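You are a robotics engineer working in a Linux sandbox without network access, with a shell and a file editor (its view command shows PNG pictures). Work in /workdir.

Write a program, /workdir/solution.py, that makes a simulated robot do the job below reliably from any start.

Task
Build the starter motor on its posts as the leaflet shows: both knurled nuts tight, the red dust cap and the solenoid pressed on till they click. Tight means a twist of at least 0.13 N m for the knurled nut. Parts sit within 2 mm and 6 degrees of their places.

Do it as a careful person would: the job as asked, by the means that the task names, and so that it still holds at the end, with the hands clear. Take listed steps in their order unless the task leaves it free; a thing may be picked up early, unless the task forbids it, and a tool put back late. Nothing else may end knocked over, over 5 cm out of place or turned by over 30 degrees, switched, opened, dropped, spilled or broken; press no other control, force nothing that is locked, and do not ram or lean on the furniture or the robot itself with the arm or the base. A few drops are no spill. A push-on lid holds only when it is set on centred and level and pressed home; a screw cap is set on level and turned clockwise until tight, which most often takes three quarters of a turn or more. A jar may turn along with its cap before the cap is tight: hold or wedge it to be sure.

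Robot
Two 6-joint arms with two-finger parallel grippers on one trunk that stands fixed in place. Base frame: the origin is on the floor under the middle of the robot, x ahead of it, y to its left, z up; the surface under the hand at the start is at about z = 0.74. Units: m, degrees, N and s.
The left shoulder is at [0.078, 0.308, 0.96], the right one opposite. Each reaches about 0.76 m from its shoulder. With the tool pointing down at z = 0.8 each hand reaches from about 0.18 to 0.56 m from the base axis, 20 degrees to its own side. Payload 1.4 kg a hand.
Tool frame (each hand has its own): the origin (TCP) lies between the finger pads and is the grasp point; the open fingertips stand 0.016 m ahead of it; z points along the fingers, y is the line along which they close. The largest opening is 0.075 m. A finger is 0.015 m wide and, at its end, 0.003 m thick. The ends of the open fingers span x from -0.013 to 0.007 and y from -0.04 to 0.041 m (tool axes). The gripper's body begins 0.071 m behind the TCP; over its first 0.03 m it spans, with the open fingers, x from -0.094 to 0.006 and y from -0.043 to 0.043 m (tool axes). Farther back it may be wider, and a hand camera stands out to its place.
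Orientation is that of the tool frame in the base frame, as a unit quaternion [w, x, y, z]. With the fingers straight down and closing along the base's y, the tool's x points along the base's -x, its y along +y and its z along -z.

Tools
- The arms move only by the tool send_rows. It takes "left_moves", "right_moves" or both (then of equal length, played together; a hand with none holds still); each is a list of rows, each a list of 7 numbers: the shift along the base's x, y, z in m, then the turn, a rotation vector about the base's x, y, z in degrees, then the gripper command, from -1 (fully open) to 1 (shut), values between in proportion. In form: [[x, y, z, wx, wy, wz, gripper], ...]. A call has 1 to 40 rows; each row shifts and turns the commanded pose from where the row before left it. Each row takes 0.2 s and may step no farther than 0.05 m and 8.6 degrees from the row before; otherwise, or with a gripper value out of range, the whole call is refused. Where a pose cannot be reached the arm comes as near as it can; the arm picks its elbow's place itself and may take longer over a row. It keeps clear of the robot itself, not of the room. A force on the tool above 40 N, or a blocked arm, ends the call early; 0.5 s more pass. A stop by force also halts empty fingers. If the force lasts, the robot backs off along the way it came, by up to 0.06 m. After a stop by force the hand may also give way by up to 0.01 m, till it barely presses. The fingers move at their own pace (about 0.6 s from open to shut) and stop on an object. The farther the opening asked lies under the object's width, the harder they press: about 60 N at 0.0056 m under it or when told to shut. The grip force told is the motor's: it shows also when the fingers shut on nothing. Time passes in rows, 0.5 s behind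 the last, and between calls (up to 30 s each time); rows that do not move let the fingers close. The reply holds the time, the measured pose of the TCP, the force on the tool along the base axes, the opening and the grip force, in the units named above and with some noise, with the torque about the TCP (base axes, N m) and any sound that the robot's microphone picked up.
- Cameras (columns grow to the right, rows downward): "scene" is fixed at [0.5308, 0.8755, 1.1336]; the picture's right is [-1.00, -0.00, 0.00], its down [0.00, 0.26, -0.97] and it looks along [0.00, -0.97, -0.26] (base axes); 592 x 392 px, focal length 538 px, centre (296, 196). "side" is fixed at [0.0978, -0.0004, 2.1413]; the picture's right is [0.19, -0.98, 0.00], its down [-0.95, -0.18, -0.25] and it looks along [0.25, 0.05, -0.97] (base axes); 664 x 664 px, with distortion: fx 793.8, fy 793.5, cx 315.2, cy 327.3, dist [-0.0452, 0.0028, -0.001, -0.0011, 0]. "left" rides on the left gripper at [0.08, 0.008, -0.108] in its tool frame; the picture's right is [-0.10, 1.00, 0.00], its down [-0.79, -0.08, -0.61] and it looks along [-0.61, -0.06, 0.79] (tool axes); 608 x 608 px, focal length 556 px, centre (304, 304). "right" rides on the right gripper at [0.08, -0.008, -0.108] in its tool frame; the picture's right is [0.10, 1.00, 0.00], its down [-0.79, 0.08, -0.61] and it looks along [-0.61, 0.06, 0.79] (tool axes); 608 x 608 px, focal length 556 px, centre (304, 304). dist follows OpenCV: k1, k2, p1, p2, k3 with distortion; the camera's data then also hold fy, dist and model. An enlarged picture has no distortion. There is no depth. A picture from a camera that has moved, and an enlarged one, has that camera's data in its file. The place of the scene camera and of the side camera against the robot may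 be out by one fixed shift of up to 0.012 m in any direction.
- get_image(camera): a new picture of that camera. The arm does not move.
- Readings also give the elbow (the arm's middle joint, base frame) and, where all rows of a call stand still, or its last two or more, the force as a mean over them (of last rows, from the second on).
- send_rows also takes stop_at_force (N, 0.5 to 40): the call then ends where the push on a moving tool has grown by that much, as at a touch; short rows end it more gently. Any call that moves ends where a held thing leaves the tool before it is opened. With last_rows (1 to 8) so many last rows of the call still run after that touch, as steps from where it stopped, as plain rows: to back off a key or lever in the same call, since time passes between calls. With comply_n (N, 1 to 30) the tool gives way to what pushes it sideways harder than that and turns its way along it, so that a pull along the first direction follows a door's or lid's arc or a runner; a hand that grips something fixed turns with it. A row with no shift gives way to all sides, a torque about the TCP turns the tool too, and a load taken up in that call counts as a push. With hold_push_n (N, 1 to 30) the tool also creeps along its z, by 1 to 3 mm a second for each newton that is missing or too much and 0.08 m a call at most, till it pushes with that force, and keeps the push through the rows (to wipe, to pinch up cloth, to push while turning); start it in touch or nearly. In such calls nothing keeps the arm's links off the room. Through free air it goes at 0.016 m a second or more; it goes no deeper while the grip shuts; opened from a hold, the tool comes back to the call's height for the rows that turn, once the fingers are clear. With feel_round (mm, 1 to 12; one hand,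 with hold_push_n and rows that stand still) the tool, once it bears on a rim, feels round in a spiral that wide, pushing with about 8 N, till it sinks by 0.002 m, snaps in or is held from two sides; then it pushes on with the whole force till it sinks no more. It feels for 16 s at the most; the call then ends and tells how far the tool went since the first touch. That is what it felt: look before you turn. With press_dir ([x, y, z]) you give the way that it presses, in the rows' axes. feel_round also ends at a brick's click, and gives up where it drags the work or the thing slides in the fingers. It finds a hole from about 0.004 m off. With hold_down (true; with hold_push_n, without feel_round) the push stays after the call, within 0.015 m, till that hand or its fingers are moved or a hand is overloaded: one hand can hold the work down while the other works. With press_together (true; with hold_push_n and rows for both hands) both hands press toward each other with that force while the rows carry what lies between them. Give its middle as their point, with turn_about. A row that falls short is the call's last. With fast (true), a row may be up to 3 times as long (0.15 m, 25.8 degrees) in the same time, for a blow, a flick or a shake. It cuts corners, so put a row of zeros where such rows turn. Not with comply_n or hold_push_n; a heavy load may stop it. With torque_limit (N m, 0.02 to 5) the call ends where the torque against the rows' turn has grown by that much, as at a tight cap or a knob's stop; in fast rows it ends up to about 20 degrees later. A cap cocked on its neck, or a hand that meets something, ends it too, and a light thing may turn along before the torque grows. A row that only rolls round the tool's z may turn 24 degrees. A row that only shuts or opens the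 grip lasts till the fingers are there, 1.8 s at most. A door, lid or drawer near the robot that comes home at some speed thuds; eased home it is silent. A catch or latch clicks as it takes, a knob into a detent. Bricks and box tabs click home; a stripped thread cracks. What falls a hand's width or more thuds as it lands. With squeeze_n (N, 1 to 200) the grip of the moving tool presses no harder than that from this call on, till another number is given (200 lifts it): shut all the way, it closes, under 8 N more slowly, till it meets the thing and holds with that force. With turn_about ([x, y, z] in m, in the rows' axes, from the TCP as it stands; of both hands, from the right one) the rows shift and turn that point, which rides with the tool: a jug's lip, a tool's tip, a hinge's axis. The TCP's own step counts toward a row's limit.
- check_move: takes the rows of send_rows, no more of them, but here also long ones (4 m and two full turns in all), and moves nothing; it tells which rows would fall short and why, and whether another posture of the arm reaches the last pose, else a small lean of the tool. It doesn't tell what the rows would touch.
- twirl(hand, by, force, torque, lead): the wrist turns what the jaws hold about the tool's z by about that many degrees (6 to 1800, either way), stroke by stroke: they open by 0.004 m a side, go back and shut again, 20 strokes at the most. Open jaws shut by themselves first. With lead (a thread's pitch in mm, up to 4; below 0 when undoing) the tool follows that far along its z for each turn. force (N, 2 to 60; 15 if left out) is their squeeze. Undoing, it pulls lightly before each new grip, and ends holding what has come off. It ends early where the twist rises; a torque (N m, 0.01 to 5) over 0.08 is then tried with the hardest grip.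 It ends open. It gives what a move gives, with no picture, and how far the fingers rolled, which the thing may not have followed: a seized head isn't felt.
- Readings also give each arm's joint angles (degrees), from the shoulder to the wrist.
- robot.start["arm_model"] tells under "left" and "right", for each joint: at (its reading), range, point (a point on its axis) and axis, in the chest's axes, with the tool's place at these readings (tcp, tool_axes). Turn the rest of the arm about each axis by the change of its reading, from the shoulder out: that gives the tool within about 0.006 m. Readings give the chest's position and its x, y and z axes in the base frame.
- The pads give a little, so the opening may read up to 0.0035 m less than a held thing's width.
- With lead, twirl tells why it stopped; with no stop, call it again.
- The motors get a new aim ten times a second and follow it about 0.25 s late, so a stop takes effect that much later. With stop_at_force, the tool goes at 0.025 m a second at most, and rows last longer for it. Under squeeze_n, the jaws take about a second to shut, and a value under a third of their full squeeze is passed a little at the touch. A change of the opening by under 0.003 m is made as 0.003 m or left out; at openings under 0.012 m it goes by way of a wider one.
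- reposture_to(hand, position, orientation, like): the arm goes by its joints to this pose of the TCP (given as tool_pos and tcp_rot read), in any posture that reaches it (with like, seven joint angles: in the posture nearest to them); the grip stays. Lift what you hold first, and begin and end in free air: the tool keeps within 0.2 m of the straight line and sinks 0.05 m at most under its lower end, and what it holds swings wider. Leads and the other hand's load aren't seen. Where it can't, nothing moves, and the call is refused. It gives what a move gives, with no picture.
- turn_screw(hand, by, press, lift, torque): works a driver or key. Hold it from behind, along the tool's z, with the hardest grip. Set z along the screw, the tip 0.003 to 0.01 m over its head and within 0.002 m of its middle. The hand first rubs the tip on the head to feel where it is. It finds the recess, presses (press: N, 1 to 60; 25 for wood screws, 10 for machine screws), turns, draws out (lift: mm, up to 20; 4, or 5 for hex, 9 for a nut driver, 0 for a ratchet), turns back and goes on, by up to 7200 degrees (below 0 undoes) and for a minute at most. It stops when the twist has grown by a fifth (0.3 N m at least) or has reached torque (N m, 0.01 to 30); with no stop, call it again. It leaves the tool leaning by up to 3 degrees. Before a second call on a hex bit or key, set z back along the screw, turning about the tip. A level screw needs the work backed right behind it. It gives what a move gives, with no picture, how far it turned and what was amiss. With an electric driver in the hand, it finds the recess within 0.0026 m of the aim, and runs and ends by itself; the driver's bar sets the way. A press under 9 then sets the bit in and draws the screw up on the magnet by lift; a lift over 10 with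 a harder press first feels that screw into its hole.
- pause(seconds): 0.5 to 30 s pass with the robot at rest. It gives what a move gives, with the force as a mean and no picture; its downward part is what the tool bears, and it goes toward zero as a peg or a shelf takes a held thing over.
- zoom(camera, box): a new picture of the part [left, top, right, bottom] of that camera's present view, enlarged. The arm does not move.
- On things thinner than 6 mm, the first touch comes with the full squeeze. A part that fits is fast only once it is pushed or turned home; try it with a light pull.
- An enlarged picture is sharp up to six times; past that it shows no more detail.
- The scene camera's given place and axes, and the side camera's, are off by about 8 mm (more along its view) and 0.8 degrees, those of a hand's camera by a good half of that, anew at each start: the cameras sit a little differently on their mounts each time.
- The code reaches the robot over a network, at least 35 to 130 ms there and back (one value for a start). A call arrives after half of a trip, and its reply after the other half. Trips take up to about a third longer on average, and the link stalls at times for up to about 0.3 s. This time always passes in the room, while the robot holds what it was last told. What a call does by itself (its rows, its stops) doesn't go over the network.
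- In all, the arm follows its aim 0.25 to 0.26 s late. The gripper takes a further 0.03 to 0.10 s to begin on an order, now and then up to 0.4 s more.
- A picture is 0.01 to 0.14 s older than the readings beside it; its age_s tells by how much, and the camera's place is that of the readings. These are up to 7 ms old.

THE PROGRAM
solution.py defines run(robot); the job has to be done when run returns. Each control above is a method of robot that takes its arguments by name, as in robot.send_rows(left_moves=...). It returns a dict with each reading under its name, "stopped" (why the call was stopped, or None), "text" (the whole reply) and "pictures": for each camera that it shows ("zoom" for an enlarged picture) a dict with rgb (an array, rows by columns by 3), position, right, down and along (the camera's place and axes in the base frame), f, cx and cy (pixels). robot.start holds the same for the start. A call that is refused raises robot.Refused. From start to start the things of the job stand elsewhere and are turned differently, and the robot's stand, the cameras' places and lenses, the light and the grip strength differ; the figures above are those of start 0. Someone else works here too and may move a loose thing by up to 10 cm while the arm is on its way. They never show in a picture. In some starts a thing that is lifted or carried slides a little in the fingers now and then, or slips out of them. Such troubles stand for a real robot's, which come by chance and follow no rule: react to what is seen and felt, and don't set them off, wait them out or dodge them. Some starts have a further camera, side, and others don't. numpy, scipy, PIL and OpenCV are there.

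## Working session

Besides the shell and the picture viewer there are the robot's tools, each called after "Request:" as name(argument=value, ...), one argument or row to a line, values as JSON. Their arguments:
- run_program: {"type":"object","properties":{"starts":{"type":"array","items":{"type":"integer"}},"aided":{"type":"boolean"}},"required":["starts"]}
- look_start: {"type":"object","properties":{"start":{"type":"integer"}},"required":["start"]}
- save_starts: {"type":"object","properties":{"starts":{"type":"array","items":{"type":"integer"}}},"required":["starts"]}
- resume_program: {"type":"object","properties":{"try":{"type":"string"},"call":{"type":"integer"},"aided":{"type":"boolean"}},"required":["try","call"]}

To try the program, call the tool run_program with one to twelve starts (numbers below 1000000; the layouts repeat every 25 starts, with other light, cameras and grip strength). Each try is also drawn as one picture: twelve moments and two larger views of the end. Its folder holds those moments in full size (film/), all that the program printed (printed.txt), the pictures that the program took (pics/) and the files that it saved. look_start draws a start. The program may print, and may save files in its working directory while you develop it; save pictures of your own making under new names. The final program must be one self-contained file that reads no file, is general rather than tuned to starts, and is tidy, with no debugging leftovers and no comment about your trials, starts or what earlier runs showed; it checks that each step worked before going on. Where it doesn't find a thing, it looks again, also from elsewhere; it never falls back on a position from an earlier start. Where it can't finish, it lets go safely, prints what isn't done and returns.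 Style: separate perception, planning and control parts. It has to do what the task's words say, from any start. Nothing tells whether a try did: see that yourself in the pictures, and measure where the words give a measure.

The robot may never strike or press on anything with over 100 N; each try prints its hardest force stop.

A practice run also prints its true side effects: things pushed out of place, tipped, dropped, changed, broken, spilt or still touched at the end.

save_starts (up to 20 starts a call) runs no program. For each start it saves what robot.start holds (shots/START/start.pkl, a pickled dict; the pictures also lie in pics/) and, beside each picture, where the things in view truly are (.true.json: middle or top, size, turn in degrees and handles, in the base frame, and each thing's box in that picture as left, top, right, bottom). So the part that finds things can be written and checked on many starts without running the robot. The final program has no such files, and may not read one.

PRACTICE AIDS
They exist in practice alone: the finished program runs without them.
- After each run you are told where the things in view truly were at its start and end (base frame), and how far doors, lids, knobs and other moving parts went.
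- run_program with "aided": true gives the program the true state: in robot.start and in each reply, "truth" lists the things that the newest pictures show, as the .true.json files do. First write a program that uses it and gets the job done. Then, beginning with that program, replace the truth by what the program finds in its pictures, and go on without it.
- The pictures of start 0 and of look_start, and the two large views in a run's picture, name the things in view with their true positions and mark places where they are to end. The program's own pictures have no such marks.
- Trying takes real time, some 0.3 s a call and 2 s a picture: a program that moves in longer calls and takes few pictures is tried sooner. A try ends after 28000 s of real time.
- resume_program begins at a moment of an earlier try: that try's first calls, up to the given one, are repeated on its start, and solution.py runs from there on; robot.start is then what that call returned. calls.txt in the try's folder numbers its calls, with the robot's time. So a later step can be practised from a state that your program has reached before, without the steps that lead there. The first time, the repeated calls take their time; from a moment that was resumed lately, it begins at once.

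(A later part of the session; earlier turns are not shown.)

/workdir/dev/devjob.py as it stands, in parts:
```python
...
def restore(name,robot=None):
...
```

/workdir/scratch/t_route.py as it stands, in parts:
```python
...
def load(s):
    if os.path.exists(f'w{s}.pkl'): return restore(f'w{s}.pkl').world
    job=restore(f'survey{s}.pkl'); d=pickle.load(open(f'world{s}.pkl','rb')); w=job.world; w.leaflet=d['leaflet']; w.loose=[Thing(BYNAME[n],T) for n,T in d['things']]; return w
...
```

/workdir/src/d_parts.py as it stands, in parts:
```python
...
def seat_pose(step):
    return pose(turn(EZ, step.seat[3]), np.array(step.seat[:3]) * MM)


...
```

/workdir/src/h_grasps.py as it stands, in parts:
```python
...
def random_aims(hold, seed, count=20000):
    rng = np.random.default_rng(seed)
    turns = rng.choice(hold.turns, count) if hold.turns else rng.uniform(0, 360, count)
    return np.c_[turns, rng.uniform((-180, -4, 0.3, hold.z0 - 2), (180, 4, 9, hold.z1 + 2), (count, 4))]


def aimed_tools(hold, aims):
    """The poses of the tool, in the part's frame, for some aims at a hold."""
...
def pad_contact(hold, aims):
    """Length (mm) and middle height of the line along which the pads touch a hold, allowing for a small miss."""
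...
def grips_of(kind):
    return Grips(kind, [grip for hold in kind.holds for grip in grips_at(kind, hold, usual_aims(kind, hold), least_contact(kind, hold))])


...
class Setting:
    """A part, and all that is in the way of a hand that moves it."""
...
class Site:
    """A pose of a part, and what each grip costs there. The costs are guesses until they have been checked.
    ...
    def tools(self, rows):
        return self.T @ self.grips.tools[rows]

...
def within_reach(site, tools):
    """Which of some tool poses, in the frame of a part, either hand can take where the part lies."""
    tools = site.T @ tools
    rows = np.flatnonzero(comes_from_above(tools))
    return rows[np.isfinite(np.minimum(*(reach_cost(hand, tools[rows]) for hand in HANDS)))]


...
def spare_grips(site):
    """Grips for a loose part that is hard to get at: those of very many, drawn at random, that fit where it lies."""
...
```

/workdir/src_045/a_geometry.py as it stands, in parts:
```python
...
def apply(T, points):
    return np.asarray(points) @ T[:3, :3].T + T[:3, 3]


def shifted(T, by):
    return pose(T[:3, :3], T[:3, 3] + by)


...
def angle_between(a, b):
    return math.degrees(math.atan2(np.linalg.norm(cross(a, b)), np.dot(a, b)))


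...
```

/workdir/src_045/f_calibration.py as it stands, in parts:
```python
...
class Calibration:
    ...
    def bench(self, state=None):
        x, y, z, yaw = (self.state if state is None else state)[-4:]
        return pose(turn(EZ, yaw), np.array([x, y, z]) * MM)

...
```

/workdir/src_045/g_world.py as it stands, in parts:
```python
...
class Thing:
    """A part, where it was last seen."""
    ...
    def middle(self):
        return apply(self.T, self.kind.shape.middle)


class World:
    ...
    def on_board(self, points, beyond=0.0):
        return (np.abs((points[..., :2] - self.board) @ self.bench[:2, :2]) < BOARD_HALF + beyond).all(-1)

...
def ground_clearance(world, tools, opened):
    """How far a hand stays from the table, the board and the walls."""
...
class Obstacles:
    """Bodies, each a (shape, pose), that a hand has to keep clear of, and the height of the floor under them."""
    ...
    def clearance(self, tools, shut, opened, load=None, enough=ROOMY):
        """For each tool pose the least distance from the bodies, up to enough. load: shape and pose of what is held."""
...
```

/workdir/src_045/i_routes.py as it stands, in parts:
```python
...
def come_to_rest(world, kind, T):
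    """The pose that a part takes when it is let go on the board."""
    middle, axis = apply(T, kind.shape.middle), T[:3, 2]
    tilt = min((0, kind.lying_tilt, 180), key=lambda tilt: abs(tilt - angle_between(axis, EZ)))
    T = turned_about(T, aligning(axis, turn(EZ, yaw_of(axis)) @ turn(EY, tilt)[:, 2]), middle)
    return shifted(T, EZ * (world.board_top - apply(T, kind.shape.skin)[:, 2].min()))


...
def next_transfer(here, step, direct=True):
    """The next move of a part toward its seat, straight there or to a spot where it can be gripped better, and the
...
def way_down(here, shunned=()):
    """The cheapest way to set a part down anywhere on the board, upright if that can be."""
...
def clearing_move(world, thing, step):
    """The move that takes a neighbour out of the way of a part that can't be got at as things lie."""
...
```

```bash
cd /workdir && ls runs/045_start74 runs/045_start74/film | head -60; grep -n -i "fork\|TROUBLE" runs/045_start74/notes.txt | cut -c1-220 | head -40
```

```text
runs/045_start74:
calls.txt
crash.pkl
end.pkl
film
film.png
find068.pkl
find086.pkl
find091.pkl
find096.pkl
find101.pkl
find106.pkl
find111.pkl
log.pkl
n
notes.txt
pics
printed.txt
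s0.pkl
s1.pkl
solution.py

runs/045_start74/film:
00_0s.png
01_19s.png
02_33s.png
03_53s.png
04_71s.png
05_119s.png
06_141s.png
07_172s.png
08_207s.png
09_273s.png
10_325s.png
11_378s.png
44: 44 79.8 candidate kind shift fork merit 0.36 credit 0.78 at [669.11  57.88 755.78] score [0.82 0.72 0.8 ] n [206 193 202]
69:FOUND field frame 0.83 [654 151 791] t0, dust cap 0.81 [ 332 -113  745] t0, armature 0.80 [528 251 790] t0, brush plate 0.81 [511  37 758] t0, ring gear 0.80 [370 171 761] t0, gear cover plate 0.87 [ 388 -213  758] t0
85: 82 191.5 TROUBLE trouble the shift fork can't be gripped where it seems to lie
86: 83 229.1 candidate kind shift fork merit 0.34 credit 0.8 at [671.25  56.54 754.18] score [0.87 0.8  0.74] n [208 200 207]
90:FOUND shift fork 0.80 [671  57 756] t30
91: 87 229.1 TROUBLE trouble the shift fork can't be gripped where it seems to lie
92: 88 254.9 candidate kind shift fork merit 0.31 credit 0.8 at [669.56  58.51 756.46] score [0.82 0.8  0.79] n [212 207 201]
96:FOUND shift fork 0.80 [670  59 756] t30
97: 92 254.9 TROUBLE trouble the shift fork can't be gripped where it seems to lie
98: 93 281.1 candidate kind shift fork merit 0.29 credit 0.78 at [668.83  58.29 756.94] score [0.82 0.8  0.73] n [202 197 183]
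102:FOUND shift fork 0.78 [669  58 756] t30
103: 97 281.1 TROUBLE trouble the shift fork can't be gripped where it seems to lie
104: 98 307.5 candidate kind shift fork merit 0.31 credit 0.8 at [669.58  58.76 756.3 ] score [0.82 0.78 0.78] n [202 206 200]
108:FOUND shift fork 0.80 [670  59 756] t30
109:102 307.5 TROUBLE trouble the shift fork can't be gripped where it seems to lie
110:103 333.8 candidate kind shift fork merit 0.33 credit 0.79 at [669.83  58.48 755.86] score [0.79 0.81 0.77] n [201 175 170]
114:FOUND shift fork 0.79 [670  58 756] t30
115:107 333.8 TROUBLE trouble the shift fork can't be gripped where it seems to lie
116:108 360.7 candidate kind shift fork merit 0.34 credit 0.8 at [669.64  58.51 755.98] score [0.81 0.79 0.79] n [202 205 200]
120:FOUND shift fork 0.80 [670  59 756] t30
121:112 360.7 TROUBLE trouble the shift fork can't be gripped where it seems to lie
122:GAVE UP the shift fork could not be put in its place ['fit the shift fork']
```

```bash
cd /workdir/scratch && cat > t_f74b.py <<'E'
from t_route import *
w=restore('/workdir/runs/045_start74/s1.pkl').world; st=STEPS[1]; th=next(t for t in w.loose if t.kind is FORK)
print(th.T.round(3), w.bench[:3,3], w.board)
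S=Site(Setting(w,th),th.T,tight=True)
names=[]
for sh,T in S.others.bodies:
    k=[k.name for k in KINDS if k.shape is sh or k.shape.radius==sh.radius]; names.append((k[0] if k else 'r%.0f'%(sh.radius/MM))+str((apply(T,sh.middle)/MM).round()))
for hold in [*FORK.holds,*FORK.spare_holds]:
    aims=np.vstack([random_aims(hold,k) for k in range(3)]); tools=aimed_tools(hold,aims); rows=within_reach(S,tools)
    if not len(rows): continue
    rows=rows[pad_contact(hold,aims[rows])[0]>=1.5]
    if not len(rows): continue
    T=S.T@tools[rows]; op=hold.width*MM+4*MM; g=ground_clearance(w,T,op); T=T[g>1.4*MM]
    print(hold.width,np.round(hold.at,1),hold.turns,len(rows),len(T))
    if len(T):
        for b,n in zip(S.others.bodies,names):
            r=Obstacles([b]).clearance(T,hold.width*MM,op)
            if (r<2*MM).any(): print('    ',n,(r>0.7*MM).sum(),(r.max()/MM).round(1))
        print('    z',T[:,:3,2].min(0).round(2),T[:,:3,2].max(0).round(2),'x',T[:,:3,0].mean(0).round(2))
E
python3 t_f74b.py; ls ../runs/045_start74/n | tail -20
```

```text
[[ 0.44  0.74  0.51  0.67]
 [-0.86  0.51 -0.01  0.06]
 [-0.26 -0.43  0.86  0.75]
 [ 0.    0.    0.    1.  ]] [ 0.49 -0.05  0.75] [ 0.51 -0.07]
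7.55 [ 0.  -3.5] (90,) 7614 98
     r110[485. -76. 837.] 0 -2.6
    z [ 0.6   0.5  -0.62] [ 0.65  0.5  -0.58] x [-0.65 -0.1  -0.75]
12.2 [3.5 0. ] (0,) 5623 0
8 [20.  0.] (0,) 5086 0
30.2 [-26.   0.] (0,) 6194 0
5.2 [-19.4   4.5] (42,) 8593 902
     field frame[654. 151. 791.] 1 0.7
     end bracket[507. 161. 763.] 603 14.0
     r117[614. -32. 772.] 853 13.2
    z [ 0.51 -0.3  -0.82] [ 0.77 -0.26 -0.57] x [-0.72  0.09 -0.69]
3.5 [-28.  -13.4] (0,) 6349 0
3.5 [-28.   13.4] (0,) 5840 0
070.pkl
070_locate.jpg
073.pkl
073_load.jpg
075.pkl
075_load.jpg
081.pkl
081_after.jpg
```

```bash
cd /workdir/scratch && cat > t_f74c.py <<'E'
from t_route import *
w=restore('/workdir/runs/045_start74/s1.pkl').world; st=STEPS[1]; th=next(t for t in w.loose if t.kind is FORK); w.failed_tools=[]
t=time.time(); m=clearing_move(w,th,st); print(m and (m.target.thing.kind.name,m.hand,m.cost,m.target.T[:3,3]),time.time()-t)
fr=next(t for t in w.loose if t.kind is FRAME)
print(way_down(Site(Setting(w,fr),fr.T)))
w.loose.remove(fr)
for tight in (False,True):
  S=Site(Setting(w,th),th.T,tight=tight); G=spare_grips(S); print('spare',G and G.groups)
  if G:
    A=Site(S.setting,th.T,grips=G,tight=tight); print([(np.isfinite(A.costs[h]).sum(),A.costs[h].min()) for h in HANDS]); print('way down',way_down(A) and 1)
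  print(next_transfer(S,st)[1])
E
python3 t_f74c.py
```

```text
None 25.77373194694519
Transfer(cost=np.float64(1.0605407196860617), hand='left', source=<h_grasps.Site object at 0x7faf3f5ef5f0>, target=<h_grasps.Site object at 0x7faf3f5ee340>, take=Access(cost=np.float64(0.5502770591127089), index=np.int64(4068), lift=np.float64(0.0), opening=np.float64(0.075), way=array([0.  , 0.  , 0.04]), carry=array([0.  , 0.  , 0.03])), give=Access(cost=np.float64(0.516986349648983), index=np.int64(4068), lift=np.float64(0.0), opening=np.float64(0.075), way=array([0.  , 0.  , 0.04]), carry=array([0.  , 0.  , 0.03])))
spare 2
[(np.int64(2), np.float64(1.8651805314575758)), (np.int64(0), np.float64(inf))]
way down None
inf
spare 6
[(np.int64(6), np.float64(0.9716728590442707)), (np.int64(0), np.float64(inf))]
way down None
inf
```

```bash
cd /workdir/scratch && ls w*.pkl | tr '\n' ' '; cat > t_dist.py <<'E'
from t_route import *
import glob
W={}
for s in range(25):
    try: W[s]=load(s)
    except Exception as e: print(s,'none',e)
for s,w in W.items():
    m=np.array([t.middle for t in w.loose]); rel=m-w.bench[:3,3]
    sh=np.minimum(np.hypot(m[:,0]-.078,m[:,1]-.308),np.hypot(m[:,0]-.078,m[:,1]+.308))
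    print(s,(w.bench[:2,3]/MM).round(),len(m),'x',(m[:,0].min()/MM).round(),(m[:,0].max()/MM).round(),'relx',(rel[:,0].min()/MM).round(),(rel[:,0].max()/MM).round(),'rely',(rel[:,1].min()/MM).round(),(rel[:,1].max()/MM).round(),'shoulder',(sh.max()/MM).round(),'off',[t.kind.name.split()[-1] for t in w.loose if not w.on_board(t.middle,-0.01)],'tilt',[(t.kind.name.split()[-1],int(angle_between(t.T[:3,2],EZ))) for t in w.loose if angle_between(t.T[:3,2],EZ)>10 and not(t.kind.flips and angle_between(t.T[:3,2],EZ)>170)])
E
python3 t_dist.py
```

```text
w11.pkl w12.pkl w16.pkl w17.pkl w18.pkl w19.pkl w20.pkl w21.pkl w23.pkl w8.pkl world0.pkl world1.pkl world10.pkl world14.pkl world15.pkl world2.pkl world3.pkl world4.pkl world5.pkl world6.pkl world7.pkl world9.pkl 13 none [Errno 2] No such file or directory: 'survey13.pkl'
22 none [Errno 2] No such file or directory: 'survey22.pkl'
24 none [Errno 2] No such file or directory: 'survey24.pkl'
0 [479.  10.] 18 x 323.0 720.0 relx -157.0 240.0 rely -397.0 306.0 shoulder 659.0 off ['frame', 'cap', 'armature', 'gear', 'drive', 'plunger', 'fork', 'carrier', 'nut', 'gear', 'gear'] tilt [('frame', 90), ('solenoid', 90), ('drive', 90)]
1 [419.   4.] 18 x 265.0 630.0 relx -154.0 211.0 rely -323.0 332.0 shoulder 615.0 off ['frame', 'armature', 'gear', 'plate', 'plunger', 'carrier', 'nut', 'nut', 'gear', 'gear'] tilt [('frame', 13), ('solenoid', 90), ('carrier', 76), ('gear', 90)]
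2 [436.  51.] 18 x 287.0 649.0 relx -148.0 213.0 rely -353.0 260.0 shoulder 608.0 off ['frame', 'cap', 'armature', 'gear', 'drive', 'fork', 'carrier', 'plunger', 'gear', 'gear'] tilt [('frame', 14), ('solenoid', 90), ('gear', 15), ('drive', 90)]
3 [432. 152.] 18 x 275.0 656.0 relx -156.0 225.0 rely -319.0 259.0 shoulder 631.0 off ['frame', 'cap', 'armature', 'gear', 'plate', 'drive', 'plunger', 'nut', 'nut', 'spring'] tilt [('frame', 13), ('cap', 41), ('solenoid', 90), ('plate', 16), ('spring', 90)]
4 [414.  55.] 18 x 249.0 630.0 relx -165.0 216.0 rely -371.0 246.0 shoulder 584.0 off ['cap', 'gear', 'drive', 'fork', 'plunger', 'carrier', 'nut', 'gear', 'gear'] tilt [('frame', 180), ('cap', 180), ('gear', 14), ('solenoid', 90)]
5 [436.   2.] 18 x 267.0 642.0 relx -169.0 206.0 rely -339.0 309.0 shoulder 618.0 off ['armature', 'drive', 'bracket', 'carrier', 'plunger', 'gear', 'nut', 'spring'] tilt [('solenoid', 90), ('spring', 90)]
6 [430. 109.] 18 x 273.0 657.0 relx -157.0 227.0 rely -333.0 305.0 shoulder 605.0 off ['frame', 'cap', 'solenoid', 'gear', 'bracket', 'fork', 'plunger', 'carrier', 'nut'] tilt [('frame', 13), ('solenoid', 90), ('gear', 90), ('bracket', 22), ('carrier', 76), ('nut', 90)]
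7 [383.   6.] 18 x 215.0 586.0 relx -168.0 202.0 rely -343.0 278.0 shoulder 550.0 off ['frame', 'armature', 'cap', 'gear', 'solenoid', 'drive', 'bracket', 'plunger', 'nut', 'nut', 'gear'] tilt [('gear', 16), ('solenoid', 84), ('bracket', 19)]
8 [428.  52.] 18 x 263.0 641.0 relx -165.0 214.0 rely -381.0 291.0 shoulder 595.0 off ['gear', 'bracket', 'plate', 'plunger', 'carrier', 'nut', 'nut', 'frame'] tilt [('solenoid', 90), ('bracket', 22), ('frame', 13)]
9 [423.  52.] 18 x 252.0 660.0 relx -171.0 238.0 rely -385.0 273.0 shoulder 634.0 off ['cap', 'armature', 'gear', 'plate', 'drive', 'carrier', 'fork', 'plunger', 'nut', 'gear', 'nut', 'spring', 'gear'] tilt [('solenoid', 90), ('gear', 16), ('plate', 24), ('drive', 90), ('plunger', 90)]
10 [466.  53.] 18 x 268.0 697.0 relx -198.0 231.0 rely -338.0 379.0 shoulder 646.0 off ['frame', 'armature', 'solenoid', 'gear', 'plate', 'drive', 'bracket', 'fork', 'nut', 'nut', 'gear', 'gear'] tilt [('frame', 90), ('solenoid', 107), ('fork', 12), ('gear', 90)]
11 [430. -45.] 18 x 279.0 629.0 relx -151.0 198.0 rely -271.0 298.0 shoulder 621.0 off ['cap', 'armature', 'gear', 'drive', 'nut', 'gear', 'gear', 'spring', 'frame'] tilt [('solenoid', 90), ('frame', 15)]
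12 [427.  56.] 18 x 275.0 650.0 relx -151.0 223.0 rely -330.0 260.0 shoulder 619.0 off ['cap', 'armature', 'gear', 'solenoid', 'drive', 'plate', 'bracket', 'fork', 'plunger', 'nut', 'gear', 'gear'] tilt [('solenoid', 90)]
14 [430. 104.] 18 x 278.0 640.0 relx -152.0 211.0 rely -317.0 309.0 shoulder 609.0 off ['frame', 'armature', 'solenoid', 'gear', 'plate', 'bracket', 'carrier', 'gear', 'gear', 'nut'] tilt [('frame', 180), ('solenoid', 105), ('bracket', 23), ('nut', 180)]
15 [480. 108.] 18 x 321.0 709.0 relx -159.0 229.0 rely -319.0 307.0 shoulder 655.0 off ['frame', 'armature', 'plate', 'plunger', 'fork', 'carrier', 'spring', 'gear', 'gear', 'gear'] tilt [('frame', 90), ('solenoid', 90), ('plate', 11), ('gear', 90)]
16 [379. 107.] 18 x 233.0 603.0 relx -146.0 224.0 rely -335.0 296.0 shoulder 599.0 off ['cap', 'solenoid', 'bracket', 'plate', 'carrier', 'fork', 'nut', 'gear', 'gear', 'plunger', 'spring'] tilt [('solenoid', 90), ('fork', 15)]
17 [376. 104.] 18 x 224.0 592.0 relx -152.0 216.0 rely -342.0 318.0 shoulder 579.0 off ['cap', 'gear', 'solenoid', 'drive', 'plate', 'bracket', 'plunger', 'carrier', 'gear', 'nut', 'spring'] tilt [('gear', 25), ('solenoid', 77), ('nut', 180)]
18 [379.  11.] 17 x 230.0 629.0 relx -148.0 250.0 rely -349.0 313.0 shoulder 592.0 off ['cap', 'armature', 'gear', 'drive', 'nut', 'gear', 'gear', 'spring', 'frame', 'fork', 'nut'] tilt [('fork', 23)]
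19 [417.  56.] 18 x 254.0 634.0 relx -163.0 217.0 rely -333.0 297.0 shoulder 594.0 off ['armature', 'cap', 'solenoid', 'gear', 'drive', 'plunger', 'carrier', 'nut', 'gear', 'nut', 'gear', 'gear', 'spring'] tilt [('solenoid', 90), ('gear', 14)]
20 [365.  50.] 16 x 223.0 568.0 relx -143.0 203.0 rely -349.0 309.0 shoulder 551.0 off ['armature', 'gear', 'bracket', 'plate', 'drive', 'carrier', 'plunger', 'fork', 'nut', 'gear', 'nut', 'gear', 'spring'] tilt [('plate', 31), ('fork', 27)]
21 [368. -44.] 17 x 207.0 569.0 relx -161.0 200.0 rely -325.0 309.0 shoulder 542.0 off ['frame', 'gear', 'plate', 'drive', 'bracket', 'plunger', 'fork', 'nut', 'nut', 'gear'] tilt [('solenoid', 90), ('fork', 25)]
23 [321.  58.] 17 x 198.0 528.0 relx -124.0 207.0 rely -349.0 292.0 shoulder 474.0 off ['armature', 'cap', 'drive', 'plate', 'carrier', 'gear', 'gear'] tilt [('solenoid', 90)]
```

```bash
cd /workdir/scratch && cat rt_all.sh; cat > t_mix.py <<'E'
"""t_mix.py S,x,y ... : plans all steps on a layout moved so that its bench is at x,y (mm)"""
from t_route import *
import glob
def world_of(s):
    for run in ('045','043','044','042'):
        for f in glob.glob(f'/workdir/runs/{run}_start*/s0.pkl'):
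            if int(f.split('start')[1].split('/')[0])%25==s:
                try:
                    w=restore(f).world
                    if len(w.loose)==18: return w
                except Exception: pass
    return load(s)
def moved(s,x,y):
    w=world_of(s); d=np.array([x*MM,y*MM,0])-w.bench[:3,3]*[1,1,0]
    w.bench=shifted(w.bench,d)
    for t in w.loose: t.T=shifted(t.T,d)
    if w.leaflet is not None: w.leaflet=shifted(w.leaflet,d)
    w.unseen=[]; w.failed_tools=[]
    return w
def plan_all(w,only=''):
    out=[]
    for st in STEPS:
        ths=[t for t in w.loose if t.kind is st.kind]; t0=time.time()
        if ths:
            th=ths[0]
            txt=st.kind.name.split()[-1 if st.kind in(CARRIER,FRAME,BRACKET,NUT,PLUNGER,SPRING,FORK,CAP) else 0][:5]+'(%d,%d t%.0f):'%(*th.middle[:2]/MM,angle_between(th.T[:3,2],EZ)); n=0; odd=False
            while n<6 and only in st.kind.name:
                tr,cost=next_transfer(Site(Setting(w,th),th.T),st); n+=1
                if not tr:
                    odd=True; tr=clearing_move(w,th,st)
                    if tr:
                        r=tr.target.thing; r.T=come_to_rest(w,r.kind,tr.target.T); txt+='[%s %s%.1f]'%(r.kind.name,tr.hand[0],tr.cost); continue
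                    tr,cost=next_transfer(Site(Setting(w,th),th.T,tight=True),st); txt+='tight '
                    if not tr: txt+='NONE'; break
                txt+='%s%.1f'%(tr.hand[0],tr.cost)+'*'*(tr.source.grips is not grips_of(st.kind))
                if tr.target.step: break
                th.T=come_to_rest(w,th.kind,tr.target.T); txt+='>'
            if n and (odd or n>3 or only): out.append(txt+' %.0fs'%(time.time()-t0))
            w.loose.remove(th)
        w.built.append(Thing(st.kind,seat_pose(st)))
    return out
if __name__=='__main__':
  for a in sys.argv[1:]:
    a,_,only=a.partition(':'); s,x,y=map(int,a.split(',')); w=moved(s,x,y); t00=time.time()
    if min(t.middle[0] for t in w.loose)<0.18: print(a,'too near'); continue
    out=plan_all(w,only); print(a,'%.0fs'%(time.time()-t00),' | '.join(out),flush=True)
E
python3 - <<'E' > mix_a.txt
import random
random.seed(1)
for s in range(25): print(f"{s},485,{random.choice([-50,5,55,105,152])}")
for s in range(25): print(f"{s},{random.choice([325,375,430])},{random.choice([-50,152])}")
E
(time (cat mix_a.txt | OMP_NUM_THREADS=1 xargs -P2 -n1 python3 t_mix.py > mix_a.out 2>&1)) 2>&1 | grep real; cat mix_a.out | cut -c1-260
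```

```text
export OMP_NUM_THREADS=1; python3 t_route.py ${1:-0 1 2 3 4 5} > a.txt 2>&1 & python3 t_route.py ${2:-6 7 9 10 14 15} > b.txt 2>&1; wait; cat a.txt b.txt
Still running in the background as job /tmp/bash_jobs.1000/b88112f9ae14 (pid 20641).
```

```bash
cd /workdir && cat src/n_handling.py && sed -n 1,140p src/l_survey.py
```

```text
from mm_scout import *


class Skill:
    """Something that one hand does in the course of a transfer."""

    def __init__(self, job, hand):
        self.rig, self.sight, self.mover, self.world = job.rig, job.sight, job.mover, job.world
        self.hand, self.arm = hand, job.rig.arms[hand]

    @property
    def tool(self):
        return self.rig.tool(self.hand)

    def let_go(self, opening):
        """Opens the fingers. Where something keeps them from it, they hold on to what they have."""
        load = self.arm.load
        self.rig.let_go(self.hand, opening)
        if load and self.arm.width < load.width + MM:
            self.rig.shut(self.hand, load.kind.squeeze)
            self.arm.hold(load)
            raise BadGrip(f"the fingers have no room to open from the {load.kind.name}")

    def withdraw(self, way):
        self.arm.exit = [self.tool[:3, 3] + way]
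        self.rig.go_straight(self.hand, raised(self.tool, way), 0.012)
        self.arm.exit = []


class Picking(Skill):
    """Takes up a loose part."""

    def __init__(self, job, transfer):
        super().__init__(job, transfer.hand)
        self.site, self.take, self.thing = transfer.source, transfer.take, transfer.source.thing
        self.grip, self.planned = self.site.grips.tools[self.take.index], self.site.tools(self.take.index)

    @property
    def goal(self):
        return self.thing.T @ self.grip

    def locate(self):
        """Measures the part from where the hand's camera is. Tells whether it was seen."""
        thing, kind = self.thing, self.thing.kind
        view = self.sight.picture(self.hand, thing.middle, kind.shape.radius + 15 * MM)
        occluders = self.world.bodies(without=thing)
        fit = self.sight.measure_thing(thing, view, 10)
        turned = refined(kind, fit.T, [view], occluders, stiffness((2, 2, 0.7), (2, 2, 10)))
        if gap(turned.T, fit.T)[1] > 10 and support(kind, turned, [view], occluders) > 1.08 * support(kind, fit, [view], occluders):
            fit = turned
        note("locate", [view], [(kind.shape, fit.seen_at)], fit=fit, moved=motion_between(thing.T, fit.T, thing.middle), paint=round(painted(kind, fit, [view], occluders), 2))
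        seen = fit.score > 0.62 or (fit.score > 0.35 and credit_for(kind, fit, [view], occluders) > 0.27)
        if seen:
            thing.T, self.arm.fix = spun_toward(kind, fit.T, thing.T), fit.T @ inv(fit.seen_at[0])
        return seen

    def gone(self):
        self.world.doubt(self.thing)
        return Lost(self.thing.kind, self.thing.middle, "is not where it was")

    def inspect(self):
        thing, skin = self.thing, self.thing.kind.shape.skin

        def preference(lines):
            length = np.linalg.norm(lines, axis=1)
            return 4 * length + np.abs(lines[:, 2] / length + 0.75)

        if not self.mover.look_from(self.hand, apply(thing.T, skin[::len(skin) // 20 + 1]), (0.18, 0.23, 0.3), preference,
                                    self.world.bodies(without=thing)):
            raise Stuck(f"the {thing.kind.name} can't be seen")
        if not self.locate():
            raise self.gone()

    def approach(self):
        """Brings the open hand to the start of its way in, measuring the part from as near as it can."""
        hand, take = self.hand, self.take
        nearer = [raised(self.goal, unit(take.way) * d) for d in np.arange(min(np.linalg.norm(take.way), 0.05), 0.012, -0.005)]
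        shares = [self.sight.would_show(hand, tool, take.opening, self.thing) for tool in nearer]
        self.mover.make_room(hand, [self.goal, raised(self.goal, take.way)])
        doubted = self.world.is_doubted(self.thing)
        if max(shares) < 0.5 or doubted:
            self.inspect()
        self.mover.go_to(hand, raised(self.goal, take.way), take.opening)
        self.arm.exit = [self.tool[:3, 3]]
        if max(shares) >= 0.5:
            lookout = next(tool for tool, share in zip(nearer, shares) if share > max(shares) - 0.1)
            if gap(lookout, self.tool)[0] > 8 * MM:
                self.rig.go_straight(hand, lookout, 0.02, rest=1, free=True)
            if not self.locate() and not doubted:
                raise self.gone()
        distance, angle = gap(self.goal, self.planned)
        if distance > 9 * MM or angle > 12:
            raise Stuck(f"the {self.thing.kind.name} lies otherwise than was planned for")

    def feel_ground(self):
        """Sets the open fingertips lightly on the ground round the part, to learn how high the hand truly is."""
        rig, hand, arm = self.rig, self.hand, self.arm
        spot = self.thing.middle - EZ * self.thing.kind.height / 2

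        def over_ground(tool):
            return apply(tool, gripper_points(np.array([arm.width]))[0])[:, 2].min() - spot[2]

        sink = jacobian(hand, rig.joints(hand), spot)[2, 1]
        rig.go_straight(hand, raised(self.goal, -EZ * (over_ground(self.goal) + 3 * MM)), 0.006, rest=1)
        for _ in range(4):
            before = over_ground(self.tool)
            rig.step_joints(hand, SHOULDER_JOINT * 3 * MM / -sink, rest=1)
            error = over_ground(self.tool)
            note("touch", before=before / MM, error=error / MM, strain=arm.strain)
            if before - error < 0.7 * MM and arm.strain[1] > 0.25:
                break
        line = spot - apply(self.tool, self.rig.calibration.mount(hand)[:3, 3])
        arm.fix = shifted(arm.fix, line / -line[2] * np.clip(error + 0.2 * MM, -3.5 * MM, 3.5 * MM))
        rig.go_straight(hand, self.goal, 0.006, rest=2, free=True)

    def run(self):
        rig, hand, arm, thing, take, grips = self.rig, self.hand, self.arm, self.thing, self.take, self.site.grips
        self.approach()
        rig.go_straight(hand, raised(self.goal, unit(take.way) * 4 * MM), 0.015, rest=2, free=True)
        if grips.shallow[take.index]:
            self.feel_ground()
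        tolerances = (1.0, 1.0, 0.4, 3, 3, 4) if grips.shallow[take.index] else (1.3, 1.3, 1.0, 2, 2, 3)
        rig.settle(hand, self.goal, EZ * 13 * MM, tolerances, 7)
        note("at grip", miss=motion_between(self.tool, self.goal, self.goal[:3, 3]))
        rig.shut(hand, thing.kind.squeeze)
        note("shut", width=arm.width, miss=motion_between(self.tool, self.goal, self.goal[:3, 3]))
        width = grips.width[take.index]
        if abs(arm.width - width + 1.2 * MM) > 3.5 * MM or arm.width < 0.4 * width:
            self.let_go(take.opening)
            self.withdraw(take.way)
            raise Stuck(f"the grip has missed the {thing.kind.name}")
        held = inv(self.tool) @ thing.T
        arm.hold(Load(thing.kind, shifted(held, EY * (inv(self.grip) - held)[1, 3]), grips.listed[grips.group[take.index]]))
        self.world.loose.remove(thing)
        lifted = raised(self.tool, EZ * self.site.headroom)
        arm.exit = [lifted[:3, 3], lifted[:3, 3] + take.carry]
        rig.go_straight(hand, lifted, 0.008)
        rig.go_straight(hand, raised(lifted, take.carry), 0.015)
        arm.exit = []


class Placing(Skill):
    """Puts down what a hand holds."""

    def __init__(self, job, transfer):
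        super().__init__(job, transfer.hand)
        self.site, self.give, self.load = transfer.target, transfer.give, self.arm.load
        self.planned = self.site.tools(self.give.index)
        if self.load.kind.flips and (self.planned @ self.load.T)[:3, 2] @ self.site.T[:3, 2] < 0:
            self.load.T = self.load.T @ end_for_end(self.load.kind)

    def tool_for(self, T):
        """The tool pose that has the part at a pose, turned about its axis as near as it can be to the plan."""
        return spun_toward(self.load.kind, T, self.planned @ self.load.T) @ inv(self.load.T)


class SettingDown(Placing):
    """Sets a part down on the board, to be gripped anew."""

    def run(self):
        rig, hand, arm, give = self.rig, self.hand, self.arm, self.give
        goal = self.tool_for(self.site.T)
        above = raised(goal, EZ * self.site.headroom)
        self.mover.make_room(hand, [goal, raised(above, give.carry)])
        self.mover.go_to(hand, raised(above, give.carry))
        arm.exit = [above[:3, 3], self.tool[:3, 3]]
        rig.go_straight(hand, above, 0.012, rest=2, free=True)
        rig.settle(hand, above, self.load.middle, (4, 4, 3, 1.5, 1.5, 5), 2)
        rig.go_straight(hand, raised(goal, -EZ * 2 * MM), 0.004, rest=1)
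        sink = jacobian(hand, rig.joints(hand), apply(goal, self.load.middle))[2, 1]
        for _ in range(5):
            before = self.tool[2, 3]
            rig.step_joints(hand, SHOULDER_JOINT * 3 * MM / -sink, rest=1)
            note("set", over=(self.tool[2, 3] - goal[2, 3]) / MM, strain=arm.strain)
            if before - self.tool[2, 3] < MM and arm.strain[1] > 0.25:
                break
        rest = come_to_rest(self.world, self.load.kind, self.tool @ self.load.T)
        self.let_go(give.opening)
        self.world.loose.append(Thing(self.load.kind, rest))
        self.withdraw(give.way)
from k_sight import *

CELL = 2.5 * MM
LEAST_CREDIT, CLEAR_CREDIT = 0.3, 0.52
# Parts are looked for in this order. Those of one tier may look alike, and compete for what is seen.
TIERS = ([FRAME], [ARMATURE, CAP], [SOLENOID, RING, BRUSH_PLATE], [BRACKET, COVER, PINION], [CARRIER, PLUNGER, FORK],
         [NUT, PLANET, SPRING])
KEY_PAINTS = {kind: kind.shape.paints[:1] for kind in KINDS} | {ARMATURE: ["copper"], PINION: ["brass", "dark"], SOLENOID: ["brass", "black"]}


def board_from_afar(view):
    """The middle of the board as a fixed camera shows it."""
    xs, ys = np.meshgrid(np.arange(0.1, 0.8, 0.004), np.arange(-0.45, 0.5, 0.004), indexing="ij")
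    points = np.dstack([xs, ys, 0 * xs + TABLE_HEIGHT + BOARD_THICKNESS])
    pixels = view.project(points).astype(np.float32)
    top = cv2.remap(view.rgb, pixels[..., 0], pixels[..., 1], cv2.INTER_LINEAR).astype(float) + 10
    blue = ((top[..., 2] / top[..., 0] > 1.25) & (top[..., 1] > 55)).astype(np.float32)
    cover = cv2.GaussianBlur(cv2.blur(blue, (137, 75), borderType=cv2.BORDER_CONSTANT), (0, 0), 3)
    return points.reshape(-1, 3)[cover.argmax()]


def housing_from_afar(view):
    starts, near = [], board_from_afar(view)
    for yaw in range(0, 360, 10):
        T = pose(turn(EZ, yaw), near)
        merit, shift = slide_search(HOUSING, T, view, 70, grain=1.5, most=200)
        starts.append((merit, slid(T, view, shift, apply(T, HOUSING.middle))))
    starts.sort(key=lambda start: -start[0])
    return max((fit_pose(HOUSING, T, [view], stiffness(40, (1, 1, 8)), slack=5) for _, T in starts[:4]),
               key=lambda fit: fit.score)


def coverage(view, points, bodies):
    """How well a view shows what is at some points, from 0 to 1."""
    shown = cv2.erode(open_map(view, bodies), np.ones((25, 25), np.uint8), borderValue=0)
    return look_up(shown, view, points) * np.minimum(0.45 / np.linalg.norm(points - view.eye, axis=-1), 1) ** 2


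def find_table(views, world):
    """The corners of the stretch of the table on which parts can lie: from its near edge to the leaflet's foot."""
    xs, ys = np.meshgrid(np.arange(0.05, 0.85, CELL), np.arange(-0.55, 0.55, 4 * CELL), indexing="ij")
    points = np.dstack([xs, ys, 0 * xs + world.board_top - BOARD_THICKNESS])
    shown = [look_up(open_map(view, []), view, points) for view in views]
    ground = sum(free * look_up(paint_map(view, paint), view, points) for view, free in zip(views, shown) for paint in ("board", "wood"))
    edge = xs[((ground - 0.3 * sum(shown)) / (sum(shown) + 0.1)).sum(1).cumsum().argmin(), 0]
    return np.array([(min(edge, world.board[0] - BOARD_HALF[0]) - 0.01, world.board[1] - 0.49), world.board + (0.3, 0.49)])


def find_leaflet(views, world):
    """The pose of the leaflet, which leans on its stand behind the board."""
    foot = pose(world.bench[:3, :3], [*world.board, world.board_top - BOARD_THICKNESS])
    shifts = np.array(list(itertools.product(np.arange(0.15, 0.36, 0.007), np.arange(-0.15, 0.15, 0.007), [0])))
    a, b, _, d = LEAFLET.solids[0].top
    across, up = (grid.ravel() for grid in np.meshgrid(np.linspace(-0.14, 1.14, 20), np.linspace(-0.15, 0.9, 12)))
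    points = apply(foot, a + np.outer(across, b - a) + np.outer(up, d - a) + shifts[:, None])
    signs = np.where((across > 0) & (across < 1) & (up > 0), 1, -1)
    votes = sum(look_up(open_map(view, world.motor()), view, points)
                * (look_up(cv2.dilate(paint_map(view, "white"), np.ones((5, 5), np.uint8)), view, points) - 0.5) @ signs for view in views)
    start = shifted(foot, foot[:3, :3] @ shifts[votes.argmax()])
    return fit_pose(LEAFLET, start, views, stiffness((10, 10, 1), (0.2, 1.5, 3)), world.motor(), 8, np.zeros(3)).T


class Evidence:
    """How far some views agree that each cell of a space above the table holds the key paint of a kind."""

    def __init__(self, kind, views, masks, area, table):
        self.corner = np.r_[area[0], table - 3 * CELL]
        self.size = np.r_[(area[1] - area[0]) / CELL, (2 * kind.shape.radius + BOARD_THICKNESS) / CELL + 6].astype(int)
        sums = np.zeros((*self.size[::-1], 2), np.float32)
        for view, mask in zip(views, masks):
            image = np.max([paint_map(view, paint) for paint in KEY_PAINTS[kind]], 0)
            image = cv2.blur(np.dstack([np.minimum(image, mask), mask]), (2, 2), anchor=(0, 0))
            lens = np.array([[view.f, 0, view.centre[0] - SHRINK], [0, view.f, view.centre[1] - SHRINK], [0, 0, SHRINK]])
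            projection = lens @ inv(view.camera)[:3] @ pose(np.eye(3) * CELL, self.corner)
            for k, layer in enumerate(sums):
                layer += cv2.warpPerspective(image, np.c_[projection[:, :2], projection[:, 2:] @ [k, 1]], tuple(self.size[:2].tolist()),
                                             flags=cv2.WARP_INVERSE_MAP | cv2.INTER_NEAREST)
        self.cells = np.ascontiguousarray((sums[..., 0] / (sums[..., 1] + 100)).T)

    def at(self, middles, offsets):
        """For each of some middles the mean evidence at some offsets from it."""
        cells = ((middles[:, None] - self.corner + offsets) / CELL + 0.5).astype(np.int32)
        return self.cells.take(np.ravel_multi_index(cells.T, self.size, mode="clip")).mean(0)

    def spots(self, world, reach):
        """Places on the table within some reach of which there is something, but for those behind the leaflet's foot."""
        found = cv2.dilate((self.cells[:, :, 3:].max(2) > 0.45).astype(np.uint8), np.ones((2 * int(reach / CELL) + 1,) * 2, np.uint8))
        spots = np.argwhere(found) * CELL + self.corner[:2]
        x, y, _ = apply(inv(world.leaflet), np.c_[spots, spots[:, 0]]).T
        return spots[(x < 0) | (np.abs(y) > 0.215)]


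def attitudes(kind):
    """The ways in which a part can rest on level ground, but for turns that hardly show."""
    turns = range(0, kind.period, 15) if kind in (FORK, BRACKET, BRUSH_PLATE) else [0]
    ways = [turn(EZ, a) @ turn(EY, tilt) for tilt in ([0] if kind.flips else [0, 180]) for a in turns]
    if kind.lying_tilt:
        ways += [turn(EZ, a) @ turn(EY, kind.lying_tilt) for a in range(0, 180 if kind.flips else 360, 10 if kind.height > 50 * MM else 20)]
    return ways


def rest_heights(world, shape, R, spots):
    """The height of a shape's middle when it is let down, turned by R, on the table, and on the board at some spots."""
    axes = world.bench[:3, :3]
    points = (shape.skin - shape.middle) @ R.T @ axes
    points = points[np.argsort(points[:, 2])]
    points = points[points[:, 2] < points[0, 2] + BOARD_THICKNESS + 3 * MM]
    points = points[np.sort(np.unique(np.floor(points[:, :2] / (4 * MM)) @ [1, 999], return_index=True)[1])]
    local = (spots - world.board) @ axes[:2, :2]
    over = np.ones((len(spots), len(points)), bool)
    for k in (0, 1):
        places, rows = np.unique(np.round(local[:, k] / MM), return_inverse=True)
        over &= (np.abs(places[:, None] * MM + points[:, k]) < BOARD_HALF[k] - MM)[rows]
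    return world.board_top - BOARD_THICKNESS - points[0, 2], over.any(1) * (world.board_top - points[over.argmax(1), 2])


def resting_places(world, kind, spots):
    """Attitudes of a part, each with the places of its middle at which it could rest so: level, or off the board's edge."""
    local = (spots - world.board) @ world.bench[:2, :2]
    for R in attitudes(kind):
        table, board = rest_heights(world, kind.shape, R, spots)
        yield R, np.c_[spots, np.maximum(table, board)][world.on_board(spots, 5 * MM) | (board < table + 4 * MM)]
        for axis, side in itertools.product((0, 1), (-1, 1)):
            outward, beyond = world.bench[:3, axis] * side, local[:, axis] * side - BOARD_HALF[axis]
            within = kind.shape.radius if kind is CARRIER else 4 * MM
            near = spots[(beyond > -within) & (beyond < kind.shape.radius) & (np.abs(local[:, 1 - axis]) < BOARD_HALF[1 - axis] + 10 * MM)]
            if len(near) and (R[2, 2] > 0.9 and kind.stands or R[2, 2] < -0.9 and not kind.period or abs(R[:, 2] @ outward) > 0.3):
                for leaning in (turn(cross(EZ, outward), tilt) @ R for tilt in (13, 20, 28, 38)):
                    table, board = rest_heights(world, kind.shape, leaning, near)
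                    yield leaning, np.c_[near, np.maximum(table, board)][np.abs(board - table + MM) < 3 * MM]


@functools.lru_cache(256)
def telling_points(kind, up):
    """Points, from its middle, at which a part shows its key paint when a direction of it is up, and points round those."""
    shape = Shape([solid for solid in kind.shape.solids if getattr(solid, "paint", None) in KEY_PAINTS[kind]])
    inside, outside = shape.bulk(), shape.bulk(3.0, 6.0)
    if KEY_PAINTS[kind][0] in ("steel", "copper", "brown"):
        inside = shape.bulk(-2.0, 0.0, 600)
        inside = inside[np.isinf(kind.shape.cast(shape.middle + up, inside + np.array(up) * 3 * MM)[0])]
```

```bash
cd /workdir && sed -n 140,215p src/l_survey.py; sed -n 1,75p src/c_solids.py; grep -n "locate" runs/045_start64/notes.txt | sed -n '/ 36[0-9] \| 37[0-9] \|^3[678][0-9] /p' | cut -c1-200
```

```text
        inside = inside[np.isinf(kind.shape.cast(shape.middle + up, inside + np.array(up) * 3 * MM)[0])]
        outside = outside[np.argsort(np.linalg.norm(outside[:, None] - inside, axis=2).min(1))[:100]]
    return [np.random.default_rng(0).permutation(points)[:40] - kind.shape.middle for points in (inside, outside)]


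def likely_places(world, kind, evidence, count):
    """Yields the places where a part would fill the evidence best, each with the ways in which it could lie there.

    A way is an attitude, places for the part's middle, and how well it would fill the evidence at each."""
    shape, ways = kind.shape, []
    for R, middles in resting_places(world, kind, evidence.spots(world, shape.radius / 3)):
        inside, outside = (points @ R.T for points in telling_points(kind, tuple(R[2].round())))
        for some, least in ((3, 0.12), (9, 0.25)):
            middles = middles[evidence.at(middles, inside[:some]) > least]
        if len(middles):
            ways.append((R, middles, evidence.at(middles, inside) - 0.85 * evidence.at(middles, outside)))
    for _ in range(count if ways else 0):
        _, middles, merits = max(ways, key=lambda way: way[2].max())
        middle, best, here = middles[merits.argmax()], merits.max(), []
        if best < 0.06:
            return
        for R, middles, merits in ways:
            distances = np.linalg.norm(middles - middle, axis=1)
            near = (distances < 0.4 * shape.radius + 4 * MM) & (merits > 0.4 * best - 0.05)
            if near.any():
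                here.append((R, middles[near], merits[near]))
            merits[distances < 0.8 * shape.radius] = -1
        yield sorted(here, key=lambda way: -way[2].max() - 0.1 * (way[0][2, 2] > 0.999))[:30]


def way_poses(shape, R, middles):
    poses = np.tile(pose(R), (len(middles), 1, 1))
    poses[:, :3, 3] = middles - R @ shape.middle
    return poses


def likeliest_ways(shape, ways, views, occluders, count=5):
    """Those poses among some ways of lying whose edges some views bear out best, and how well they do."""
    starts = []
    for R, middles, merits in ways:
        poses = way_poses(shape, R, middles)
        edges = [seen_edges(shape, poses[merits.argmax()], view, occluders, 80) for view in views]
        borne = sum(pose_merits(shape, poses, view, some, 1.6) for view, some in zip(views, edges))
        merits = borne / (sum(len(some[0]) for some in edges) + 20) + 0.25 * merits
        starts.append((merits.max(), poses[merits.argmax()]))
    starts.sort(key=lambda start: -start[0])
    return starts[0][0], [T for _, T in starts[:count] + [start for start in starts[count:] if start[1][2, 2] > 0.999][:2]]


def best_views(shape, T, views, masks, count=3):
    """Those views that show the most of a shape, from different sides."""
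    points, middle = apply(T, shape.bulk(count=50)), apply(T, shape.middle)
    shares = np.array([look_up(mask, view, points).mean() for view, mask in zip(views, masks)])
    merits = shares ** 2 / np.sqrt([view.pixel_size(middle) for view in views])
    lines = np.array([unit(view.eye - middle) for view in views])
    chosen = []
    while len(chosen) < count and shares[merits.argmax()] > 0.3 and merits.max() > 0:
        chosen.append(merits.argmax())
        merits *= np.clip(0.5 + np.linalg.norm(lines - lines[chosen[-1]], axis=1), 0, 1)
        merits[chosen[-1]] = 0
    return [views[k] for k in chosen]


def other_ways(kind, T):
    """Poses that differ from one only in ways that hardly show: turned about the axis, or end for end."""
    turns = spins(wrap(np.arange(0, kind.period, 12), kind.period)) if kind.period and kind is not FORK else np.eye(4)[None]
    return T @ (np.concatenate([turns, end_for_end(kind) @ turns]) if kind in (NUT, CAP, RING) else turns)


def refined(kind, T, views, occluders, prior):
    """The best fit of a part among the ways in which it may lie where it was found. The way given wins a close call."""
    if kind is FRAME:
        return fit_part(kind, T, views, prior, occluders, 1.5)
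    given, *others = other_ways(kind, T)
    if len(others) > 3:
        others.sort(key=lambda T: -support(kind, fit_pose(kind.shape, T, views, prior, occluders, 0.3, most=250), views, occluders))
from a_geometry import *
from scipy.spatial import ConvexHull

SKIN = 0.06 * MM
PATCH_POINTS = 24


class Tube:
    """A cylinder along z, in mm. Bevels: outer bottom, outer top, inner bottom, inner top.

    notch is the (heading, half angle) of a sector that shows no edges; rough is how uneven the wall is."""

    def __init__(self, r, z0, z1, paint, bore=0.0, bevels=(), at=(0.0, 0.0), rough=0.0, notch=(0, 0), outline=True):
        self.r, self.z0, self.z1, self.bore = r * MM, z0 * MM, z1 * MM, bore * MM
        self.bevels = [b * MM for b in (tuple(bevels) + (0.0,) * 4)[:4]]
        self.at, self.paint, self.rough, self.outline = np.array(at) * MM, paint, rough * MM, outline
        self.notch = notch

    def placed(self, T):
        """A copy at an upright pose."""
        other = copy.copy(self)
        other.at, other.z0, other.z1 = apply(T, [*self.at, 0])[:2], self.z0 + T[2, 3], self.z1 + T[2, 3]
        other.notch = self.notch[0] + yaw_of(T[:3, 0]), self.notch[1]
        return other

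    def profile(self):
        low, high, low_in, high_in = self.bevels
        r, bore, z0, z1 = self.r, self.bore, self.z0, self.z1
        corners = np.array([(bore + low_in, z0), (r - low, z0), (r, z0 + low), (r, z1 - high), (r - high, z1),
                            (bore + high_in, z1), (bore, z1 - high_in), (bore, z0 + low_in)])
        return corners[np.linalg.norm(corners - np.roll(corners, 1, 0), axis=1) > 1e-9]

    def edges(self):
        corners = self.profile()
        for before, (r, z), after in zip(np.roll(corners, 1, 0), corners, np.roll(corners, -1, 0)):
            if r > 0:
                count = int(np.clip(4 * math.sqrt(r / MM), 7, 22)) * 4
                a = (np.arange(count) + 0.5) * 2 * np.pi / count
                a = a[np.abs(wrap(np.degrees(a) - self.notch[0])) >= self.notch[1]]
                out = np.stack([np.cos(a), np.sin(a), 0 * a], 1)
                faces = [out * d[1] - EZ * d[0] for d in (unit((r, z) - before), unit(after - (r, z)))]
                rough = self.rough if r > (self.r + self.bore) / 2 else 0.0
                yield out * r + [*self.at, z], np.cross(EZ, out), *faces, rough

    def cores(self):
        low, high, low_in, high_in = self.bevels
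        hole = self.bore + SKIN if self.bore else 0.0
        ends, inner = max(low, high), max(low_in, high_in)
        yield (*self.at, self.r - SKIN, hole, self.z0 + max(low, low_in) + SKIN, self.z1 - max(high, high_in) - SKIN)
        if ends or inner:
            yield (*self.at, self.r - ends - SKIN, hole + inner, self.z0 + SKIN, self.z1 - SKIN)

    def surface(self):
        corners = self.profile()
        for a, b in zip(corners, np.roll(corners, -1, 0)):
            for r, z in np.linspace(a, b, int(np.linalg.norm(b - a) / (4 * MM)) + 1, endpoint=False):
                if r > 0 and np.linalg.norm(b - a) > 1.5 * MM:
                    t = np.linspace(0, 2 * np.pi, int(r / (0.65 * MM)) + 4, endpoint=False)
                    yield np.stack([r * np.cos(t), r * np.sin(t), z + 0 * t], 1) + [*self.at, 0]


class Block:
    """A convex solid between two matching outlines, in mm."""

    def __init__(self, bottom, top, paint, outline=True):
        self.bottom, self.top = np.array(bottom, float) * MM, np.array(top, float) * MM
        self.paint, self.outline = paint, outline
        self.planes = np.unique(ConvexHull(np.vstack([self.bottom, self.top])).equations.round(7), axis=0)

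    def placed(self, T):
        return Block(apply(T, self.bottom) / MM, apply(T, self.top) / MM, self.paint, self.outline)

    def lines(self):
        yield from zip(self.bottom, np.roll(self.bottom, -1, 0))
        yield from zip(self.top, np.roll(self.top, -1, 0))
```

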